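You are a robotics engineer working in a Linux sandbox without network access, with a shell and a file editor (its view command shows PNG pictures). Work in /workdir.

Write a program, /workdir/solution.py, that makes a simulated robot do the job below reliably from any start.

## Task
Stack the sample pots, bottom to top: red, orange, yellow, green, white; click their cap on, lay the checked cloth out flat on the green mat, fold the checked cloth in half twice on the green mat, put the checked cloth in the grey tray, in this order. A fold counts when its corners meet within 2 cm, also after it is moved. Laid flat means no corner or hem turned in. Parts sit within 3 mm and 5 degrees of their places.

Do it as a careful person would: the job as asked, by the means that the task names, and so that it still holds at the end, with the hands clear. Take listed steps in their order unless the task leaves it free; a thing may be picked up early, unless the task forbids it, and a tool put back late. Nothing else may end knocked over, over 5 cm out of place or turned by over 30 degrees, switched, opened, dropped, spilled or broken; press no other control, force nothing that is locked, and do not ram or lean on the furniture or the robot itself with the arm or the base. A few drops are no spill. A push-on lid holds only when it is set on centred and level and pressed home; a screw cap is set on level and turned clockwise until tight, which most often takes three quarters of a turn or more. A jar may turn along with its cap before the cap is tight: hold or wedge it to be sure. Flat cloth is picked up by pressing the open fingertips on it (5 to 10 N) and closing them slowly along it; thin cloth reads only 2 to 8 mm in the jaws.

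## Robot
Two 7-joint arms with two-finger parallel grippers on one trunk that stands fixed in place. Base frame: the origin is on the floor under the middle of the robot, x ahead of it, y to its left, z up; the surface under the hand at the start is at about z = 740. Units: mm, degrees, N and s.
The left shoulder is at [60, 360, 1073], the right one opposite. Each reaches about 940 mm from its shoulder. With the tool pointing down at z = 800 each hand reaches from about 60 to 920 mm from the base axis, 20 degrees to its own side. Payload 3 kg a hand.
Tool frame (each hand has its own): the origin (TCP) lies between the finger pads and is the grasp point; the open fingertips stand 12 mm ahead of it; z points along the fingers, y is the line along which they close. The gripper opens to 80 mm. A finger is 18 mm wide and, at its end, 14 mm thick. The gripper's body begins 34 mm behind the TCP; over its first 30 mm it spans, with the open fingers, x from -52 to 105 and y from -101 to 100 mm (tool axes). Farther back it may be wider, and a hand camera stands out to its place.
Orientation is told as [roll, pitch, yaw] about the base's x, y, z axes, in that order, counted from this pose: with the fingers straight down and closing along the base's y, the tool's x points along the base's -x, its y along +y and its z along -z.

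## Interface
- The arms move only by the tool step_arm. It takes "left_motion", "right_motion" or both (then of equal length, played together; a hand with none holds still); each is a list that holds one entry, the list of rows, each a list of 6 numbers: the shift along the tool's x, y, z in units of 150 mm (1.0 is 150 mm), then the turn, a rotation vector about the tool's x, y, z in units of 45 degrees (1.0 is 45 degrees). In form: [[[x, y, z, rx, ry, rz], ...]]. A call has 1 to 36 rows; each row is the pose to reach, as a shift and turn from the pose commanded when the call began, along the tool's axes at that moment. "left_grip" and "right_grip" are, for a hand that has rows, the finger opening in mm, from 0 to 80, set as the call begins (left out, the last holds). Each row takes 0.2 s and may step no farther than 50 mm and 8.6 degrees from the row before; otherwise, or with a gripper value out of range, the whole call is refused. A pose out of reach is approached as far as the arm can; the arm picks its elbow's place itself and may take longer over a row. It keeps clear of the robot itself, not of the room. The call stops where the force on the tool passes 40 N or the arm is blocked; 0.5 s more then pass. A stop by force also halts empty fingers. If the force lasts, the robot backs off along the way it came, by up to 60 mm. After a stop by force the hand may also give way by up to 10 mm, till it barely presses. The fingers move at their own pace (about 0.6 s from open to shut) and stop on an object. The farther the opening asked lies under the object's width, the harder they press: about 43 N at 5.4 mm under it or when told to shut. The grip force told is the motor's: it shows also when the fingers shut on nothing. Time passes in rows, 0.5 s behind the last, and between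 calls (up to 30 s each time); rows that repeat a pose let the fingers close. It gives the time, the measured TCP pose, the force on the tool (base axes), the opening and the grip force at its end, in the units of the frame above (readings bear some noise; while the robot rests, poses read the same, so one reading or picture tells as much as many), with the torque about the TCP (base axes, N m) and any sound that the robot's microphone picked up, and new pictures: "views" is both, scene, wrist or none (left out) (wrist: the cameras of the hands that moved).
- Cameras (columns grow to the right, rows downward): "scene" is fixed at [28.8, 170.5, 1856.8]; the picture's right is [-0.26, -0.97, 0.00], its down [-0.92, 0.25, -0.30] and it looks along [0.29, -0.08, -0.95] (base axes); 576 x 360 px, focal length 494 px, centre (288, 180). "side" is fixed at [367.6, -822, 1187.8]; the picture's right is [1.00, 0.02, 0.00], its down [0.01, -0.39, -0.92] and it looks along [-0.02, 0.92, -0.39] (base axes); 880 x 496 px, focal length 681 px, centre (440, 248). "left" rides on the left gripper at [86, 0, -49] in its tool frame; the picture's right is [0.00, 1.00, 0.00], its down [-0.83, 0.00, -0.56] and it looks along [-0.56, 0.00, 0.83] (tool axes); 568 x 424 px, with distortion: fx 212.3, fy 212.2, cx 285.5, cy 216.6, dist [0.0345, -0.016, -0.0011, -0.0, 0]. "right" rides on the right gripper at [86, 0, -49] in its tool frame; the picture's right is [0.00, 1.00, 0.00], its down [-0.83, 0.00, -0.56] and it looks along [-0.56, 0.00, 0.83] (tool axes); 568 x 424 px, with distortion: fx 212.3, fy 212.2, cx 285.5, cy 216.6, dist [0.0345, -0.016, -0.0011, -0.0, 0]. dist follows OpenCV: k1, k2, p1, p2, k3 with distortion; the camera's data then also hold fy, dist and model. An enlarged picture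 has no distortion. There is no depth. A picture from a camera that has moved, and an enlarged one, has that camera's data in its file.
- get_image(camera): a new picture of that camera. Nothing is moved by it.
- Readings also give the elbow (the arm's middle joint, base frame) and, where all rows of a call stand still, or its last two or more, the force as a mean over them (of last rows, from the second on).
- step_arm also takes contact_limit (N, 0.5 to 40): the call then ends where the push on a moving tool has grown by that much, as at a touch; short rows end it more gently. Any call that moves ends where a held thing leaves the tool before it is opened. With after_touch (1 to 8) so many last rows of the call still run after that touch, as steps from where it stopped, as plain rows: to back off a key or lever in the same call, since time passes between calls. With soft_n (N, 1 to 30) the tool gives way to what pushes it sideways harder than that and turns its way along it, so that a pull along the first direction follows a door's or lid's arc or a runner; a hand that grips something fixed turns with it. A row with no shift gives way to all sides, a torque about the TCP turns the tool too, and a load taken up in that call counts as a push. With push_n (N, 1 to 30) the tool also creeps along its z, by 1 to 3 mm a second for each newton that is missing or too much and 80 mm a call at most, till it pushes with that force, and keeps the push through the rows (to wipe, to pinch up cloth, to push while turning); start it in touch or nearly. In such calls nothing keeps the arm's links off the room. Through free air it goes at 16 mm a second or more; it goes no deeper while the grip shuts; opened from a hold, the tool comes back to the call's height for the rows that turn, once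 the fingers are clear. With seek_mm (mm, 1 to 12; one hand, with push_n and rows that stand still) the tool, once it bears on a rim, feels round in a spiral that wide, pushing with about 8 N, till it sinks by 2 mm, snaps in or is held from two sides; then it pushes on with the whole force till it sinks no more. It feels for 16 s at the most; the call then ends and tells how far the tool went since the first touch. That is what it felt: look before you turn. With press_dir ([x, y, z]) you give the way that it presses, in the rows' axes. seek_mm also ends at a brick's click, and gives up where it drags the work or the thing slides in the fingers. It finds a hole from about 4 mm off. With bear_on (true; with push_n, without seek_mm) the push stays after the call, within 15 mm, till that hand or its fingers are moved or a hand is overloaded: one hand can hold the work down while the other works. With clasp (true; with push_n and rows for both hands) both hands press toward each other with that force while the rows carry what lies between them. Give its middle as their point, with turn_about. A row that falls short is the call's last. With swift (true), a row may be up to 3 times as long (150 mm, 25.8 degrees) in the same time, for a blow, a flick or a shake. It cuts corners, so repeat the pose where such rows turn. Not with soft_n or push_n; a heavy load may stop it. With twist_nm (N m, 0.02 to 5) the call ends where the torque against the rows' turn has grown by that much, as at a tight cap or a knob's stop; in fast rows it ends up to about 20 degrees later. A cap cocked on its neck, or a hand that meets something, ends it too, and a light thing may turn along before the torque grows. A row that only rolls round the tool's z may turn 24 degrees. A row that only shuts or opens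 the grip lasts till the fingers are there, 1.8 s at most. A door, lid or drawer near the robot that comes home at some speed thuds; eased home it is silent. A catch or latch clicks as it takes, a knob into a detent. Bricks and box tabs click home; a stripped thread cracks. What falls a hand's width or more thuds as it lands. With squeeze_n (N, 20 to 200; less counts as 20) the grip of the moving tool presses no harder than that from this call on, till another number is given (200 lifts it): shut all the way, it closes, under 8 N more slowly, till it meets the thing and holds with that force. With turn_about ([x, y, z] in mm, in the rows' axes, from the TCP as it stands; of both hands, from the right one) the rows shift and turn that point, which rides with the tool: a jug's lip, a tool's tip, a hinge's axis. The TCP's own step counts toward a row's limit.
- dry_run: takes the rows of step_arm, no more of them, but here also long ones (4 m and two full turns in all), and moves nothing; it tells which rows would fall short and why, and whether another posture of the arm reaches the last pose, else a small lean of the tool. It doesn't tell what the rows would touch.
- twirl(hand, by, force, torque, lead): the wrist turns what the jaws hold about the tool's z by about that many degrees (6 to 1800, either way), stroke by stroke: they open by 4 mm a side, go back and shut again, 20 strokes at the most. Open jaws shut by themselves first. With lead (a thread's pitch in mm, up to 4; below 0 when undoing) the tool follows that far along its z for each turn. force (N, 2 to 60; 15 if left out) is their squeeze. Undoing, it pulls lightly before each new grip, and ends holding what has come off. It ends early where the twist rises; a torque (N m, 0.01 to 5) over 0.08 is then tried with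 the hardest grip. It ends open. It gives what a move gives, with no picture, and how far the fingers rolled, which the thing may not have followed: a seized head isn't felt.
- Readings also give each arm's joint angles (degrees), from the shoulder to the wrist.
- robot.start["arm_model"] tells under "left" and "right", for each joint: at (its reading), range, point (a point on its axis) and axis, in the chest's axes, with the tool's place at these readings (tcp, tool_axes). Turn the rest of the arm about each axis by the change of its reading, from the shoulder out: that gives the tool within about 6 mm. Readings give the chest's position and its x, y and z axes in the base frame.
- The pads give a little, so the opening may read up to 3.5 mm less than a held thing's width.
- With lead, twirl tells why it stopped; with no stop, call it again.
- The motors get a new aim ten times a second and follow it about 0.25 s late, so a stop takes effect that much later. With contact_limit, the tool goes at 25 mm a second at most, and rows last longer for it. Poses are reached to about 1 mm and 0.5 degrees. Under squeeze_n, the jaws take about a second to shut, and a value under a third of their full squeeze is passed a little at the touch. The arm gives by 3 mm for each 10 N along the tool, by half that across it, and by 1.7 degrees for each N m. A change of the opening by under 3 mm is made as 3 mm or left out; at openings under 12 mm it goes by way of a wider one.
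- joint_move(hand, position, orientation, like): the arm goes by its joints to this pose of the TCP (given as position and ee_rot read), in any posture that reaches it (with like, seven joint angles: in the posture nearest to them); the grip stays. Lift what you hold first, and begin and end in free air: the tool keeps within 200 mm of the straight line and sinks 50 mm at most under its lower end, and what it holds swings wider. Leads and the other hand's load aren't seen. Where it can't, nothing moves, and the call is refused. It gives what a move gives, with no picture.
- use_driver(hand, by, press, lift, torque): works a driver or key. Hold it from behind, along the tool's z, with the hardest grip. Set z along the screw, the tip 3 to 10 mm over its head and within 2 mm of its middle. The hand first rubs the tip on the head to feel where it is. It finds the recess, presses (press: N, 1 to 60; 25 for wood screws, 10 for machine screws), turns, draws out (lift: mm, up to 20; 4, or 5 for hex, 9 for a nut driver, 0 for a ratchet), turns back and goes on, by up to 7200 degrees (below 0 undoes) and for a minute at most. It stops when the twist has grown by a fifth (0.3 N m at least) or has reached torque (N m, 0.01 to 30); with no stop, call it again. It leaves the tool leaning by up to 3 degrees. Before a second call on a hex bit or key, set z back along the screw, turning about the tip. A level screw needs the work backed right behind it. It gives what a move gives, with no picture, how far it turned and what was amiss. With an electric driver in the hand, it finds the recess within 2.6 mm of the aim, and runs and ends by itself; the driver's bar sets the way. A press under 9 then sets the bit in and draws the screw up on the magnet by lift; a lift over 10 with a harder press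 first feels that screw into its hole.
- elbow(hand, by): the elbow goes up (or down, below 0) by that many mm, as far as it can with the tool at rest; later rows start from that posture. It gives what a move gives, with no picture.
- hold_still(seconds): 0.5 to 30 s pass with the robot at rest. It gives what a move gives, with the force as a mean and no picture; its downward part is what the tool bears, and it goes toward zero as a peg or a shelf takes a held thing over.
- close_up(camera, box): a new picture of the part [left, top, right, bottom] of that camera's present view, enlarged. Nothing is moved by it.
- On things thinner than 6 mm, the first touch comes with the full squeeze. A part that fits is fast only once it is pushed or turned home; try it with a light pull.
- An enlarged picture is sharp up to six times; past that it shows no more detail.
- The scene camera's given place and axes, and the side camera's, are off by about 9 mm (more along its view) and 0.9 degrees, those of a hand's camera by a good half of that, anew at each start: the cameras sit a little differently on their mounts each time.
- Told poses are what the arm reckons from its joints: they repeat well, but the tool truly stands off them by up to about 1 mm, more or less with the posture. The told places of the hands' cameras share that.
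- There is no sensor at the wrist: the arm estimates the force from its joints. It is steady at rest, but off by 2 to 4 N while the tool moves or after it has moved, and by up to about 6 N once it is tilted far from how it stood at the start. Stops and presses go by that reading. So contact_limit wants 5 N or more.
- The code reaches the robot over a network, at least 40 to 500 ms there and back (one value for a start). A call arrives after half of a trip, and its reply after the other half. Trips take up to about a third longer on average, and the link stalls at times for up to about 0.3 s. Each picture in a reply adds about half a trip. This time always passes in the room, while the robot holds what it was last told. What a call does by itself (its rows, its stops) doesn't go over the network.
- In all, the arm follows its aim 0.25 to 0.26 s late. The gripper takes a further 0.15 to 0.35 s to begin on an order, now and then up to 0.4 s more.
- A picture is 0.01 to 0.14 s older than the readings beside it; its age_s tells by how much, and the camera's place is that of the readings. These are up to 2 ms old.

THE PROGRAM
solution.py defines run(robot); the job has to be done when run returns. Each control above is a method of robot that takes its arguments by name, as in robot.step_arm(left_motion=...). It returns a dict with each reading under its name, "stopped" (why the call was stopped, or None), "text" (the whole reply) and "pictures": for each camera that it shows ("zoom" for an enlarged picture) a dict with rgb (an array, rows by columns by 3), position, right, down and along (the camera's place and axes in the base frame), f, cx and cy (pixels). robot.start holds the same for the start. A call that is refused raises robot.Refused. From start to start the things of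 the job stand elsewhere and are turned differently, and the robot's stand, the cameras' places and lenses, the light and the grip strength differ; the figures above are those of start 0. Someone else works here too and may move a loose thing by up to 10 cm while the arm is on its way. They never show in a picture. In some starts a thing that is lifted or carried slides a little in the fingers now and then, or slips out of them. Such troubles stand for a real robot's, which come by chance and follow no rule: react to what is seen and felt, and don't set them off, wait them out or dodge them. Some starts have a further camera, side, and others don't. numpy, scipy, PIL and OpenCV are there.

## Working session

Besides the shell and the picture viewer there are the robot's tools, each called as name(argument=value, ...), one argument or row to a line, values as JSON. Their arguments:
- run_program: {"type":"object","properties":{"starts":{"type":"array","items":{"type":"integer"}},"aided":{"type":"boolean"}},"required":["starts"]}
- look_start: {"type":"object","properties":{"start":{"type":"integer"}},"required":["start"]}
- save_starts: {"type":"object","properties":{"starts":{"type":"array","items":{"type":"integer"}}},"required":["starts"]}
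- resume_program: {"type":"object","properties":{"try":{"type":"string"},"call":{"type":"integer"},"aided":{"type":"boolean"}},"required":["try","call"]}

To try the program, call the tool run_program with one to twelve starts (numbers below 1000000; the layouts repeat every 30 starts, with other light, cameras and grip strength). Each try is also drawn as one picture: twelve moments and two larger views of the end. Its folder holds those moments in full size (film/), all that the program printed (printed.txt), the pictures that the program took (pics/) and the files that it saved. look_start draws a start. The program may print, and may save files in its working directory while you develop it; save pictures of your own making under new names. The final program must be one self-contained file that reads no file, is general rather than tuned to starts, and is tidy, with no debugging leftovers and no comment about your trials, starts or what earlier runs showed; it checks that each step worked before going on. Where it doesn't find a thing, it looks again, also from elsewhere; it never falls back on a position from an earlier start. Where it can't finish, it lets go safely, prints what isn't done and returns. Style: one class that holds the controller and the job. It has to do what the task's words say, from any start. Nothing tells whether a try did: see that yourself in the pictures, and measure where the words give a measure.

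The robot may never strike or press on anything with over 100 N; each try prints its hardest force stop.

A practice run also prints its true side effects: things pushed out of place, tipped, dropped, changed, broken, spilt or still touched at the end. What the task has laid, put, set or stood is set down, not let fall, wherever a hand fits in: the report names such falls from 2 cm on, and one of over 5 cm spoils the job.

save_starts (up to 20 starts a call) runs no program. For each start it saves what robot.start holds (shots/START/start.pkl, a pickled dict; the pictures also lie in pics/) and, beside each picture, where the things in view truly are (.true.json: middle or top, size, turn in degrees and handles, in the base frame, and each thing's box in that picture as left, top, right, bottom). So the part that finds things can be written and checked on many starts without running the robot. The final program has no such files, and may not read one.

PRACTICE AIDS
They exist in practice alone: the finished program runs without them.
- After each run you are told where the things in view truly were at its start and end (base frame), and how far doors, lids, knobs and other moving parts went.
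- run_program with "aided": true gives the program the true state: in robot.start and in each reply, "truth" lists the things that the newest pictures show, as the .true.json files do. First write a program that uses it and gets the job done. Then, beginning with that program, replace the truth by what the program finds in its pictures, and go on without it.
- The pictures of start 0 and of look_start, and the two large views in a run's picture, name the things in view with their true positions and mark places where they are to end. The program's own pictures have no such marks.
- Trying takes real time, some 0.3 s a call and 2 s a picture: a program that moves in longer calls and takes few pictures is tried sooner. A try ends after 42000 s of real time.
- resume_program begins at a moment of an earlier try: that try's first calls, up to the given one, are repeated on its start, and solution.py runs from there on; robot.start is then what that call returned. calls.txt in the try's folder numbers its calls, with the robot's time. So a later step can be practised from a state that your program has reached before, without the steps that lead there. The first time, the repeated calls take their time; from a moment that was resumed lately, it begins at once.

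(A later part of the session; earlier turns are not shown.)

```bash
cd /workdir; ls; wc -l src/*; cat src/a_head.py src/b_cam.py src/d_cloth.py
```

```text
dev
pics
runs
shots
solution.py
src
src_052
src_060
src_064
src_081
src_096
src_113
src_139
src_156
start0
summ.py
  117 src/a_head.py
  175 src/b_cam.py
   80 src/c_pots.py
  181 src/d_cloth.py
  139 src/e_core.py
  190 src/f_pots.py
  360 src/g_spread.py
  219 src/h_fold.py
    4 src/z_run.py
 1465 total
"""Stacks and caps the sample pots, then spreads the checked cloth, folds it twice and puts it in the tray.

Everything is found with the hand cameras, whose mounts are first calibrated on the grid of the mat.
Lengths are in mm, angles in degrees, and places in the base frame.
"""
from contextlib import suppress
from itertools import permutations

import cv2
import numpy as np
from scipy import ndimage, optimize
from scipy.spatial import cKDTree
from scipy.spatial.transform import Rotation

HANDS = ("left", "right")
SIDE = {"left": 1, "right": -1}
X, Y, Z = np.eye(3)
SHOULDER = {hand: 60 * X + 360 * SIDE[hand] * Y for hand in HANDS}
WRIST = 207.0           # how far the wrist is behind the TCP
ELBOW_IN = (-75, -25, 85, 120, 25, 90, 0)   # the right arm's joints for reaching in close to its shoulder
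SWIFT = 148.0           # the length of a row in a fling
FINGER_LINE = 0.24      # the fingers hide what lies lower than this in a hand picture (tangent of the angle)

TABLE, TABLE_EDGE = 740.0, 235.0
MAT = np.array([440.0, 570.0])
MAT_GRID = 50.0
TRAY = np.array([229.0, 259.0])
TRAY_RIM, TRAY_FLOOR = 30.0, 4.0

# The parts of the stack from the bottom up, with their looks as looks_of tells them.
PARTS = {"red": (1.0, 0.0, 0), "orange": (0.45, -0.5, 0), "yellow": (0.1, -0.75, 0), "green": (-0.15, -0.75, 0),
         "white": (0.08, -0.1, 0), "cap": (0.0, 0.0, 1)}
POT_RADIUS, POT_HEIGHT, CAP_HEIGHT, NESTING = 26.0, 40.0, 17.0, 6.0

LONG, SHORT, CHECK_PERIOD = 412.0, 352.0, 40.0
# The least and the greatest length and width that the cloth shows when it is roughly spread, and after each good fold.
SPREAD = (388, 328), (436, 376)
FOLDED = ((398, 338), (428, 368)), ((202, 342), (222, 370)), ((200, 170), (225, 195))
BITE = 30.0             # how much of a corner the jaws take
TWO_LAYERS = 3.1        # the widest opening of jaws that hold a ridge of single cloth
WIDEST = np.hypot(LONG, SHORT) - 2 * BITE
GAP = 8.0               # how far outside an edge the outer finger comes down for a pinch
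PAT = 4.5               # the height at which the fingertips flatten cloth without bearing on the mat
# How the hands take the cloth: the yaw that each prefers, counted from the straight way out of its shoulder, and its pitch.
CASTING = {"left": (69, 25), "right": (-69, 15)}
LAYING = {"left": (69, 0), "right": (40, 0)}
# The way of a hand that casts hanging cloth out behind it: along the mat and above it, in lengths of the cloth.
CAST = ((0.59, 0.93), (0.41, 0.92), (0.22, 0.92), (0.04, 0.92), (0.22, 0.83), (1.0, 0.02))
STEPS = 300             # how often the cloth is looked at and handled before the job is given up


class Setback(Exception):
    """A step did not work, but may be tried again."""


class GiveUp(Exception):
    """The job cannot be finished."""


# Geometry

def at(point, height):
    return np.array([point[0], point[1], height], float)


def unit(vector):
    return vector / np.linalg.norm(vector)


def apart(first, second):
    """The distance between points, seen from above."""
    return np.linalg.norm((first - second)[..., :2], axis=-1)


def heading(angle):
    return np.cos(np.radians(angle)) * X + np.sin(np.radians(angle)) * Y


def bearing(vector):
    return np.degrees(np.arctan2(vector[1], vector[0]))


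def nearest_turn(angle, wanted, period):
    return wanted + (angle - wanted + period / 2) % period - period / 2


def turn(rotation_vector):
    return Rotation.from_rotvec(rotation_vector, degrees=True).as_matrix()


def turn_between(first, second):
    return Rotation.from_matrix(first.T @ second).as_rotvec(degrees=True)


def tool(yaw=0.0, pitch=0.0, roll=0.0):
    """The tool's axes; a positive pitch leans the hand so that its camera rises."""
    return Rotation.from_euler("xyz", [roll, pitch, yaw], degrees=True).as_matrix() @ np.diag([-1.0, 1.0, -1.0])


def pointed(axes, towards, angle):
    """These axes, leaned so that the fingers point a little towards a level direction."""
    return turn(np.cross(-Z, towards) * angle) @ axes


def jaws_along(hand, point, direction, hold):
    """The axes within a hand's range at which its jaws close best along a level direction, and how far they are off."""
    straight, (preferred, pitch) = bearing(point - SHOULDER[hand]), hold[hand]
    yaw = nearest_turn(bearing(direction) + 90, straight + preferred, 180)
    skew = np.clip(yaw, straight - 120, straight + 120) - yaw
    return tool(yaw + skew, max(pitch, np.interp(apart(point, SHOULDER[hand]), [250, 350], [28, 0]))), skew


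def tcp_over(point, axes):
    """Where the TCP is when the lowest edges of the fingertips are at this point."""
    return point - 12 * axes[:, 2] + 9 * axes[:, 0] * np.clip(10 * axes[2, 0], -1, 1)


# Pictures

def axes_of(picture):
    return np.array([picture["right"], picture["down"], picture["along"]], float).T


def lens_of(picture):
    matrix = np.array([[picture["f"], 0, picture["cx"] - 0.5],
                       [0, picture.get("fy", picture["f"]), picture["cy"] - 0.5],
                       [0, 0, 1.0]])
    return matrix, np.asarray(picture.get("dist", np.zeros(5)), float)


def remounted(picture, mount):
    """The picture with its camera shifted and turned by the six numbers of a mount's error."""
    axes = axes_of(picture)
    right, down, along = (axes @ turn(mount[3:])).T
    return dict(picture, position=picture["position"] + axes @ mount[:3], right=right, down=down, along=along)


def project(picture, points):
    """The pixels of these points, and which of them are in free view."""
    local = (np.asarray(points, float) - picture["position"]) @ axes_of(picture)
    depth = np.maximum(local[..., 2], 1.0)
    x, y = local[..., 0] / depth, local[..., 1] / depth
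    matrix, (k1, k2, p1, p2, k3) = lens_of(picture)
    r2 = np.minimum(x * x + y * y, 3.0)
    radial = 1 + r2 * (k1 + r2 * (k2 + r2 * k3))
    u = matrix[0, 0] * (x * radial + 2 * p1 * x * y + p2 * (r2 + 2 * x * x)) + matrix[0, 2]
    v = matrix[1, 1] * (y * radial + 2 * p2 * x * y + p1 * (r2 + 2 * y * y)) + matrix[1, 2]
    rows, cols = picture["rgb"].shape[:2]
    seen = (local[..., 2] > 1) & (u >= 0) & (u <= cols - 1) & (v >= 0) & (v <= rows - 1) & (y < FINGER_LINE)
    return np.stack([u, v], -1), seen


def colours_at(picture, points):
    """The colours that the picture shows at a two-dimensional array of points, and which are in free view."""
    pixels, seen = project(picture, points)
    return cv2.remap(picture["rgb"], pixels.astype(np.float32), None, cv2.INTER_LINEAR,
                     borderMode=cv2.BORDER_REPLICATE), seen


def local_rays(picture, pixels):
    flat = cv2.undistortPoints(np.asarray(pixels, float).reshape(-1, 1, 2), *lens_of(picture))[:, 0]
    return np.c_[flat, np.ones(len(flat))]


def on_plane(picture, rays, height):
    ways = rays @ axes_of(picture).T
    return (picture["position"] + ways * ((height - picture["position"][2]) / np.minimum(ways[:, 2:], -1e-3)))[:, :2]


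def level_grid(middle, reach, cell=1.0):
    """Points on a level plane round a middle; rows run along x and columns along y."""
    x, y = np.meshgrid(*(np.arange(-r, r + cell / 2, cell) for r in reach), indexing="ij")
    return middle + x[..., None] * X + y[..., None] * Y


def tints(rgb, blur=1.0):
    """How red and how blue each pixel is against its green, whatever its brightness."""
    light = np.log(cv2.GaussianBlur(rgb.astype(np.float32), (0, 0), blur) + 6)
    return light[..., 0] - light[..., 1], light[..., 2] - light[..., 1]


def disc(radius):
    return cv2.getStructuringElement(cv2.MORPH_ELLIPSE, (2 * radius + 1,) * 2)


def peak(values):
    return np.unravel_index(np.argmax(values), values.shape)


def correlate(values, pattern):
    return cv2.filter2D(values.astype(np.float32), -1, pattern.astype(np.float32), borderType=cv2.BORDER_CONSTANT)


def edge_field(rgb, blur, faint):
    """Edge strength from 0 to 1 at each pixel, as a complex number whose angle is twice that of the edge's normal."""
    light = cv2.GaussianBlur(np.log(rgb.astype(np.float32) + 12), (0, 0), blur)
    light -= 0.5 * light.mean(2, keepdims=True)
    slope = np.gradient(light, axis=1) + 1j * np.gradient(light, axis=0)
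    return (slope ** 2).sum(2) / ((np.abs(slope) ** 2).sum(2) + faint ** 2)


def match_edges(field, outline):
    """For each place, the share of an outline, given like an edge field, that is found there."""
    return (correlate(field.real, outline.real) + correlate(field.imag, outline.imag)) / np.abs(outline).sum()


# Mat and tray

def mat_coloured(rgb):
    red, blue = tints(rgb, 2.0)
    return (red < -0.12) & (blue < -0.06)


def outside(points, middle, angle, size):
    """How far points lie outside a level rectangle, seen from above; negative within it."""
    return (np.abs((points - middle) @ turn(angle * Z))[..., :2] - size / 2).max(-1)


def find_mat(picture):
    """The middle of the green rectangle that has no green round about, or None."""
    grid = level_grid(at(picture["position"], TABLE), MAT, 3)
    rgb, seen = colours_at(picture, grid)
    distance = outside(level_grid(0 * Z, (360, 360), 3), 0 * Z, 0, MAT)
    pattern = -distance * np.exp(-(distance / 16) ** 2)
    match = correlate(np.where(mat_coloured(rgb), 1, -1) * seen, pattern) / np.abs(pattern).sum()
    return grid[peak(match)] if match.max() > 0.5 else None


def find_tray(picture, middle):
    """The middle, turn and size of the rectangle of edges that is the tray's rim, or None."""
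    grid = level_grid(middle + TRAY_RIM * Z, (270, 290), 2)
    rgb, seen = colours_at(picture, grid)
    field = edge_field(rgb, 0.7, 0.03) * seen
    best, clearest = None, 0.52
    for angle in range(-30, 31):
        distance = outside(level_grid(0 * Z, (180, 180), 2), 0 * Z, angle, TRAY)
        normal = np.gradient(distance, axis=1) + 1j * np.gradient(distance, axis=0)
        match = match_edges(field, np.exp(2j * np.angle(normal) - (distance / 2) ** 2))
        if match.max() > clearest:
            best, clearest = (grid[peak(match)], angle, TRAY), match.max()
    return best


def grid_lines(picture, mat):
    """Rays to points on the thin pale lines of the mat, and the base axis that each line runs across."""
    grey = np.log(picture["rgb"].astype(np.float32).sum(2) + 20)
    d = {order: ndimage.gaussian_filter(grey, 1.3, order=order) for order in ((0, 1), (1, 0), (0, 2), (2, 0), (1, 1))}
    angle = 0.5 * np.arctan2(-2 * d[1, 1], d[2, 0] - d[0, 2])
    nx, ny = np.cos(angle), np.sin(angle)
    curve = d[0, 2] * nx * nx + 2 * d[1, 1] * nx * ny + d[2, 0] * ny * ny
    shift = -(d[0, 1] * nx + d[1, 0] * ny) / np.minimum(curve, -1e-6)
    inside = cv2.erode(mat_coloured(picture["rgb"]).astype(np.uint8), disc(4)) > 0
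    v, u = np.nonzero(inside & (curve < -0.022) & (np.abs(shift) < 0.55))
    if not len(v):
        return np.zeros((0, 3)), np.zeros(0, int)
    normals = np.c_[nx[v, u], ny[v, u]]
    pixels = np.c_[u, v] + normals * shift[v, u][:, None]
    rays = local_rays(picture, pixels)
    places = on_plane(picture, rays, TABLE)
    ways = np.abs(on_plane(picture, local_rays(picture, pixels + normals[:, ::-1] * [1, -1]), TABLE) - places)
    steep = np.linalg.norm(places - picture["position"][:2], axis=1) < 1.3 * (picture["position"][2] - TABLE)
    on_mat = (np.abs(places - mat[:2]) < MAT / 2 - 15).all(1)
    good = np.nonzero(on_mat & steep & (ways.min(1) < 0.2 * ways.max(1)))[0]
    good = good[::max(1, len(good) // 500)]
    return rays[good], ways[good].argmin(1)


def fit_mounts(views, mat):
    """The mount errors that bring the grid lines of all (hand, picture) views together, and the worst misfit."""
    lines = [(HANDS.index(hand), picture, *grid_lines(picture, mat)) for hand, picture in views]
    if min(len(rays) for _, _, rays, _ in lines) < 60:
        return None, np.inf

    def misfits(values):
        pitch = MAT_GRID + values[15]
        for index, picture, rays, across in lines:
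            places = on_plane(remounted(picture, values[6 * index:6 * index + 6]), rays, TABLE + values[16])
            places = (places - mat[:2]) @ turn(values[14] * Z)[:2, :2] - values[12:14]
            yield (places[np.arange(len(across)), across] + pitch / 2) % pitch - pitch / 2

    def residuals(values):
        return np.concatenate([*misfits(values), values[:12] * np.tile([0.1, 0.1, 0.1, 1, 1, 1], 2)])

    values = np.zeros(17)
    phases = np.exp(2j * np.pi * residuals(values)[:-12] / MAT_GRID)
    across = np.concatenate([line[3] for line in lines])
    values[12:14] = [np.angle(phases[across == axis].sum()) * MAT_GRID / (2 * np.pi) for axis in (0, 1)]
    for scale in (5, 0.7):
        values = optimize.least_squares(residuals, values, loss="cauchy", f_scale=scale).x
    return dict(zip(HANDS, values[:12].reshape(2, 6))), max(np.median(np.abs(m)) for m in misfits(values))


# The cloth, as the points of the table that it covers, one to the square mm

def cloth_coloured(picture, grid):
    """Which points of a grid of mm are near a red check and as red as a white one; the pink checks tell the light."""
    rgb, seen = colours_at(picture, grid)
    red, blue = tints(rgb)
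    checked = (cv2.dilate((seen & (red > 0.6) & (blue > -0.6)).astype(np.uint8), disc(30)) > 0) & seen & (blue > -0.6)
    pale = red[checked & (0 < red) & (red < 0.6)]
    return checked & (red > np.percentile(pale, 65) - 0.37) if len(pale) else checked


def find_cloth(picture, mat):
    """The largest patch of cloth colour, or None."""
    grid = level_grid(mat + 2 * Z, (330, 400))
    patches = ndimage.label(cv2.morphologyEx(cloth_coloured(picture, grid).astype(np.uint8), cv2.MORPH_OPEN, disc(2)))[0]
    sizes = np.bincount(patches.ravel(), minlength=2)[1:]
    return grid[ndimage.binary_fill_holes(patches == 1 + sizes.argmax())] if sizes.max() > 8000 else None


def dyed_part(picture, cloth, angle):
    """The checks that are redder than their neighbours along the nearest edge; others may look like a grey ground."""
    offsets = level_grid(0 * Z, (260, 260))
    grid = cloth.mean(0) + offsets @ turn(angle * Z).T
    red = tints(colours_at(picture, grid)[0], 1.5)[0]
    beside = [np.maximum(np.roll(red, 20, axis), np.roll(red, -20, axis)) for axis in (0, 1)]
    dyed = red > 0.09 + np.where(np.abs(offsets) @ (Y - X) > (LONG - SHORT) / 4, *beside)
    within = cKDTree(cloth).query(grid, distance_upper_bound=1)[0] < 1
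    return grid[cv2.morphologyEx((dyed & within).astype(np.uint8), cv2.MORPH_OPEN, disc(2)) > 0]


def tip_of(cloth, direction):
    """The tip of the cloth that points farthest in this direction, and the way from it into the cloth."""
    tip = cloth[np.argmax(cloth @ direction)]
    return tip, unit(cloth[np.linalg.norm(cloth - tip, axis=1) < 40].mean(0) - tip)


def clean_corners(picture, cloth):
    """The cloth's tips as (point, inward, score); a corner that lies open, with checks square to its hems, scores 1."""
    steps = np.arange(3, 59, 2.0)
    along, across = np.meshgrid(steps, steps)
    waves = [wave(2 * np.pi * way.ravel() / CHECK_PERIOD) for way in (along, across) for wave in (np.sin, np.cos)]
    checks = np.linalg.qr(np.transpose(waves - np.mean(waves, axis=1, keepdims=True)))[0]
    found = []
    for direction in range(0, 360, 15):
        tip, inward = tip_of(cloth, heading(direction))
        quarters = np.sum(np.linalg.norm(cloth - tip, axis=1) < 50) / (np.pi / 4 * 50 ** 2)
        for angle in bearing(inward) + np.arange(-8, 9, 4):
            square = tip + along[..., None] * heading(angle - 45) + across[..., None] * heading(angle + 45)
            red = tints(colours_at(picture, square)[0])[0].ravel()
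            fit = np.sum((red @ checks) ** 2) / (red.var() * len(red) + 1e-6)
            found.append((tip, heading(angle), fit - 0.5 * abs(quarters - 1.08)))
    found.sort(key=lambda corner: -corner[2])
    return [corner for index, corner in enumerate(found)
            if all(np.linalg.norm(corner[0] - other[0]) > 30 for other in found[:index])]


def hem_line(cloth, outward):
    """The straight line along the cloth's outermost stretches on this side, as a normal and its product with them."""
    along = np.cross(Z, outward)
    slots = np.round(cloth @ along / 10).astype(int)
    labels = np.unique(slots)
    labels = labels[len(labels) // 10:len(labels) - len(labels) // 10]
    places, reaches = 10.0 * labels, ndimage.maximum(cloth @ outward, slots - slots.min(), labels - slots.min())
    weights = np.ones(len(places))
    for _ in range(6):
        slope, offset = np.polyfit(places, reaches, 1, w=weights)
        weights = 1 / (1 + np.maximum(slope * places + offset - reaches, 0))
    return (outward - slope * along)[:2], offset


def corners_of(cloth):
    """Where the sides of cloth that lies about square to the table meet, by the signs of x and y from its middle."""
    angle = nearest_turn(cv2.minAreaRect(cloth[:, :2].astype(np.float32))[2], 0, 90)
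    ends = {x: hem_line(cloth, x * heading(angle)) for x in (1, -1)}
    sides = {y: hem_line(cloth, y * heading(angle + 90)) for y in (1, -1)}
    return {(x, y): at(np.linalg.lstsq(*zip(ends[x], sides[y]), rcond=None)[0], TABLE) for x in ends for y in sides}


def lie_of(cloth):
    """The middle of the cloth's outline, and its turn."""
    corners = corners_of(cloth)
    return np.mean([*corners.values()], axis=0), bearing(sum(y * corner for (_, y), corner in corners.items())) - 90


def sides_of(cloth):
    """The lengths of the far and the left side, and those of the near and the right side."""
    corners = corners_of(cloth)
    return np.array([[apart(corners[s, 1], corners[s, -1]), apart(corners[1, s], corners[-1, s])] for s in (1, -1)])


def measures(cloth, least, most, filled=0.955):
    """Whether the cloth fills an outline that lies across the table and has sides within these limits."""
    sides = sides_of(cloth)
    return ((least < sides) & (sides < most)).all() and len(cloth) > filled * sides.mean(0).prod()


def dents_of(cloth):
    """Where a corner or hem falls short of the cloth's straight outline, as (depth, point, outward), deepest first."""
    corners = corners_of(cloth)
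    rim = [(corner, unit(x * X + y * Y)) for (x, y), corner in corners.items()]
    for sign in (1, -1):
        rim += [(point, sign * X) for point in np.linspace(corners[sign, -1], corners[sign, 1], 28)[2:-2]]
        rim += [(point, sign * Y) for point in np.linspace(corners[-1, sign], corners[1, sign], 24)[2:-2]]
    depths = cKDTree(cloth[:, :2]).query([point[:2] for point, _ in rim])[0]
    dents = []
    for index in np.argsort(-depths):
        if all(apart(rim[index][0], point) > 45 for _, point, _ in dents):
            dents.append((depths[index], *rim[index]))
    return dents


def lies_flat(cloth, slack):
    return measures(cloth, *FOLDED[0]) and len(cloth) > 0.975 * LONG * SHORT and dents_of(cloth)[0][0] < slack


def corner_frame(cloth, x, y):
    """The corner with these signs, and the ways from it along its two sides."""
    corners = corners_of(cloth)
    return corners[x, y], np.array([unit(corners[-x, y] - corners[x, y]), unit(corners[x, -y] - corners[x, y])])


def check_phases(picture, corner, sides, start=25, periods=2):
    """Where the red stripes lie along the two sides that run from a corner, as the angles of complex numbers."""
    steps = start + np.arange(periods * CHECK_PERIOD)
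    red = tints(colours_at(picture, corner + steps[:, None, None] * sides[0] + steps[:, None] * sides[1])[0])[0]
    return np.array([red.mean(1), red.mean(0)]) @ np.exp(2j * np.pi * steps / CHECK_PERIOD)


def stripe_phase(picture, middle, along):
    """Where the red stripes lie round this point along a level direction, as the angle of a complex number."""
    steps = np.arange(CHECK_PERIOD) - CHECK_PERIOD / 2
    patch = middle + steps[:, None, None] * along + np.arange(-4, 5)[:, None] * np.cross(Z, along)
    return tints(colours_at(picture, patch)[0])[0].mean(1) @ np.exp(2j * np.pi * steps / CHECK_PERIOD)


def stripe_border(picture, middle, along):
    """The nearest point on a border between stripes along a level direction; the cloth's middle lines are such."""
    return middle + along * check_shift(stripe_phase(picture, middle + 2 * Z, along) ** 2, -1) / 2


def check_shift(phases, reference, about=0):
    """How far the checks are shifted along both sides, taking the shift that is nearest to what is expected."""
    return nearest_turn(np.angle(phases / reference) * CHECK_PERIOD / (2 * np.pi), about, CHECK_PERIOD)


def shortfall(picture, corner, sides, reference):
    """How far the top layer's corner lies from this one, told by the phases that its checks had on the flat cloth."""
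    rough = check_shift(check_phases(picture, corner, sides), reference, 12)
    return np.linalg.norm(rough + check_shift(check_phases(picture, corner + rough @ sides, sides, 8, 1), reference))


def lies_across(cloth):
    """Whether the cloth reaches as far across the table, and as far along it, as if its long hems ran across."""
    depth, width = np.ptp(cloth @ turn(lie_of(cloth)[1] * Z), axis=0)[:2]
    return SHORT - 40 < depth < SHORT + 28 < width < LONG + 40


def far_tips(cloth):
    """The (point, inward) far corners of cloth that lies about square to the table, for both hands."""
    ways = {hand: heading(lie_of(cloth)[1] + 45 * SIDE[hand]) for hand in HANDS}
    return {hand: (cloth[cloth @ way > (cloth @ way).max() - 5].mean(0), -way) for hand, way in ways.items()}


def near_tip(cloth, side):
    """Where the near corner on this side would reach if it lay open, and the way out of the cloth there."""
    corner, sides = corner_frame(cloth, -1, side)
    part = cloth[apart(cloth, corner) < apart(cloth, corner).min() + 70]
    return corner + ((part - corner) @ sides.T).min(0) @ sides, -unit(sides.sum(0))


def far_long_hem(corners):
    """The (point, inward) corners of a long hem that lies open on the cloth's far side, for both hands, or None."""
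    for left, right in permutations([corner for corner in corners if corner[2] > 0.45], 2):
        hem = left[0] - right[0]
        square = bearing(hem) + 90
        skews = nearest_turn(np.array([bearing(left[1]) - 45, bearing(right[1]) + 45]) - square, 0, 360)
        if SHORT + 20 < np.linalg.norm(hem) < LONG + 15 and abs(square - 180) < 25 and np.abs(skews).max() < 32:
            return {"left": left[:2], "right": right[:2]}
    return None
```

```bash
cd /workdir; cat src/h_fold.py src/z_run.py
```

```text
    # Folding and putting away

    def take_crease(self, poses, width):
        """Gathers the cloth under these poses into a ridge, and eases the jaws to free what is caught under the tips."""
        for _ in range(3):
            self.hover(poses, grip=width, squeeze_n=200)
            self.gather({hand: (*pose, 0 * X) for hand, pose in poses.items()}, width)
            self.set_grip(poses, 0, rest=3, pressing=True)
            self.move({hand: (point + 6 * Z, axes) for hand, (point, axes) in poses.items()}, squeeze_n=200)
            for hand in poses:
                self.regrip(hand)
            poses = {hand: pose for hand, pose in poses.items() if not self.holds_cloth(hand)}
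            if not poses:
                return
        raise Setback("the cloth could not be pinched up")

    def catch_ridge(self, poses, spot, across):
        """Draws the right hand's ridge across the cloth, and closes the left hand on it where it rises at this spot.

        Pressing there would gather the upper layer alone; the lower one follows it into the jaws only while the cloth
        slides over the mat. Returns how far the cloth was drawn.
        """
        def shifted(hand, shift):
            return poses[hand][0] + shift, poses[hand][1]

        def flanks(picture, middle):
            return np.array([stripe_phase(picture, middle + 62 * way + 5 * Z, -way) for way in (along, -along)])

        along = np.cross(across, Z)
        flat, drawn_in, pull = flanks(self.view, spot), np.zeros(2), 0
        self.travel({"left": [shifted("left", 60 * Z), shifted("left", 14 * Z)]}, grip=44, squeeze_n=200)
        for opening in 7 * [44.0] + [37.0, 31.0, 25.0, 19.0, 13.0]:
            if opening < 44 or drawn_in.sum() < 20:
                pull += 8.5
                ridge = np.clip(np.diff(drawn_in) / 2, -8, 8) * along - pull * across
                self.travel({"left": shifted("left", ridge + 14 * Z),
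                             "right": shifted("right", (22 + pull / 3) * Z - pull * across)}, step=6, left_grip=opening)
                drawn_in = check_shift(flanks(self.picture("left"), spot - pull * across), flat, drawn_in)
        self.travel({"left": self.shifted("left", -4 * Z)})
        self.set_grip(["left"], 0, rest=3)
        if self.opening("left") < TWO_LAYERS:
            raise Setback("the ridge did not reach the left hand")
        return -pull * across

    def hang_and_trail(self, poses, hang, angle, goal):
        """Lifts the crease that was taken at these poses until both halves hang together, and lays them at the goal.

        The halves hang down this far, and the crease faces along the angle. They are drawn up over the table's near
        edge, so that no corner is set down on its tip and tucked under.
        """
        middle, spin = at(np.mean([point for point, _ in poses.values()], axis=0), TABLE), turn(-angle * Z)

        def through(*stations):
            return {hand: [(at((x, goal[1]), TABLE + height) + spin @ (point - middle), pointed(spin @ axes, -X, lean))
                           for x, height, lean in stations] for hand, (point, axes) in poses.items()}

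        beyond = TABLE_EDGE - 25
        self.carry({hand: (point + (hang + 30) * Z, axes) for hand, (point, axes) in poses.items()}, step=20)
        self.carry(through((400, hang + 30, 25), (beyond, hang + 20, 45), (beyond, hang - 55, 45)), step=25, rest=2)
        self.carry(through((goal[0] - hang, hang - 55, 40), (goal[0], 20, 27)), step=15)
        self.set_grip(poses, 22)
        self.move(through((goal[0] + 25, 45, 27)), step=5, grip=22)
        self.let_go(*poses)
        self.park("right")
        self.folds, self.smoothings = self.folds + 1, 0

    def fold_first(self, cloth):
        """The near hem may be wavy, so its middle is told by the stripe that runs to it from the far hem's middle."""
        self.phases = {signs: check_phases(self.view, *corner_frame(cloth, *signs)) for signs in ((-1, 1), (1, 1))}
        corners, angle = corners_of(cloth), lie_of(cloth)[1]
        far, near = ((corners[x, 1] + corners[x, -1]) / 2 - 19 * x * heading(angle) for x in (1, -1))
        along = heading(angle + 90)
        far = stripe_border(self.view, far, along)
        near = near + check_shift(*(stripe_phase(self.view, spot, along) for spot in (near, far))) * along
        angle = bearing(far - near)
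        poses = {hand: (tcp_over(spot, tool()), tool(angle)) for hand, spot in zip(HANDS, (far, near))}
        goal = at((495, self.lane - 20), TABLE)
        self.take_crease(poses, 42)
        self.hang_and_trail(poses, LONG / 2 - 20, angle - 90, goal + (LONG / 4 - 30) * X)
        self.slide(goal, tool(), goal, tool(-70))

    def fold_second(self, cloth):
        """The crease is so short that the hands have to lean apart."""
        corners = corners_of(cloth)
        free, joined = ((corners[1, y] + corners[-1, y]) / 2 for y in (1, -1))
        across, angle = unit(free - joined), bearing(free - joined) - 90
        free, joined = (stripe_border(self.view, spot, heading(angle)) for spot in (free - 16 * across, joined + 18 * across))
        grips = {"left": (free, tool(angle - 90, -12)), "right": (joined - 7 * across, tool(angle + 90, -7))}
        poses = {hand: (tcp_over(*grip), grip[1]) for hand, grip in grips.items()}
        self.hover({"left": (free + 60 * across, grips["left"][1])})
        self.take_crease({"right": poses["right"]}, 46)
        shift = self.catch_ridge(poses, grips["left"][0], across)
        self.hang_and_trail({hand: (point + shift, axes) for hand, (point, axes) in poses.items()}, SHORT / 2 - 20, angle,
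                            at((490, max(self.by_tray[1], 150)), TABLE))

    @property
    def by_tray(self):
        """Where the folded cloth lies before it goes into the tray."""
        return at((self.tray[0][0] - 170, max(self.tray[0][1] + 272, self.mat[1] - 168)), TABLE)

    def corners_meet(self, cloth, slack):
        """Whether the corners of the top layer are as good as at those of the folded cloth's outline."""
        frames = {signs: corner_frame(cloth, *signs) for signs in list(self.phases)[:3 - self.folds]}
        return all(shortfall(self.view, corner + 6 * self.folds * Z, sides, self.phases[signs]) < slack
                   for signs, (corner, sides) in frames.items())

    def put_in_tray(self, cloth):
        """Takes the cloth where both folds meet, so that no layer can slide, and trails it over the rim."""
        self.park("left")
        self.locate_tray()
        corners = corners_of(cloth)
        inward = unit(corners[-1, 1] - corners[1, -1])
        self.pinch({"right": (corners[1, -1], inward)}, LAYING, 34, roll=2.5)
        middle, angle, _ = self.tray
        end = at(middle - 93 * heading(angle + 124), TABLE + TRAY_FLOOR + 20)

        def over_tray(*stations):
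            return [(end + before * heading(angle + 136) + height * Z, tool(angle + 45)) for before, height in stations]

        lift = [self.shifted("right", 15 * inward + 50 * Z), self.shifted("right", 80 * Z)]
        self.carry({"right": lift + over_tray((225, 72))}, step=15)
        self.carry({"right": over_tray((120, 72), (65, 55), (25, 36), (-16, 26), (0, 0))}, step=8)
        self.set_grip(["right"], 34)
        self.move({"right": over_tray((0, 24), (-20, 28), (-20, 120))}, step=10, grip=34)

    def cloth_in_tray(self):
        """The cloth if it lies in the tray or over its rim, else None."""
        floor = at(self.tray[0], TABLE + TRAY_FLOOR)
        for station in ([-25, 100, 290], [60, -20, 300]):
            self.travel({"right": [self.raised("right", 990), (floor + station, tool(0, 15))]}, grip=80)
            cloth = self.see_cloth("right", floor)
            if cloth is not None and outside(cloth, *self.tray).min() < -40:
                return dyed_part(self.view, cloth, self.tray[1])
        return None

    def take_from_tray(self, cloth):
        inner = cloth[outside(cloth, *self.tray) < outside(cloth, *self.tray).min() + 30].mean(0)
        spot = self.tray[0] + np.clip(inner - self.tray[0], -55, 55)
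        point = tcp_over(at(spot, TABLE + TRAY_FLOOR), tool())
        self.take_crease({"right": (point, tool())}, 70)
        self.carry({"right": self.raised("right", 1180)}, step=20)
        self.put_down()
        self.park("right")

    def check_tray(self):
        """Tells whether the cloth lies folded in the tray; if it is there but not so, it goes back on the mat."""
        self.put_down()
        self.park("left")
        cloth = self.cloth_in_tray()
        if cloth is None:
            raise Setback("the cloth was not found")
        if self.folds == 2 and self.lies_stowed(cloth):
            return True
        self.folds = 0
        self.take_from_tray(cloth)
        return False

    def lies_stowed(self, cloth):
        return (measures(cloth, (190, 160), (236, 205), 0.35) and self.corners_meet(cloth, 18)
                and outside(cloth, *self.tray).max() < 10)

    def tend_cloth(self):
        """Looks at the cloth and does the next thing that it needs; tells whether it then lies folded in the tray."""
        cloth = self.overview()
        if cloth is None or np.median(outside(cloth, *self.tray)) < 0:
            return self.check_tray()
        middle, angle = lie_of(cloth)
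        lane = at((490, self.lane), TABLE)
        if not self.folds:
            if self.holds_cloth("right") or not lies_flat(cloth, 7.5 if self.smoothings < 2 else 11.5):
                self.spread(cloth)
            elif apart(middle, lane) > 30 or outside(cloth, self.mat, 0, MAT).max() > 0:
                self.drag(cloth, lane)
            elif self.inspections:
                self.flatten_corners(cloth)
            else:
                self.fold_first(cloth)
        elif not measures(cloth, *FOLDED[self.folds]) or not self.corners_meet(cloth, 17):
            self.shake_out(cloth)
        elif self.folds == 1:
            self.fold_second(cloth)
        elif not self.smoothings:
            self.smoothings = 1
            self.smooth(corners_of(cloth)[-1, 1], heading(angle + 135), 14)
        elif apart(middle, self.by_tray) > 14 or abs(angle) > 6:
            self.drag(cloth, self.by_tray)
        else:
            self.put_in_tray(cloth)
            return self.check_tray()
        return False

    def fold_cloth(self):
        for _ in range(STEPS):
            try:
                if self.tend_cloth():
                    return
            except Setback:
                self.clear_hands()
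        raise GiveUp("the cloth did not come to lie as it should")

    # The whole job

    def clear_hands(self):
        self.put_down()
        for hand in HANDS[::-1]:
            self.move({hand: self.berth(hand)})
            self.untwist(hand)

    def run(self):
        to_do = ["stacking and capping the pots", "laying out and folding the cloth, and putting it in the tray"]
        try:
            self.get_bearings()
            for step in (self.stack_pots, self.fold_cloth):
                step()
                self.clear_hands()
                del to_do[0]
        except (GiveUp, Setback, self.robot.Refused) as reason:
            print(f"Stopped, because {reason}. Not done: {'; '.join(to_do)}.")
            self.clear_hands()


def run(robot):
    Job(robot).run()
```

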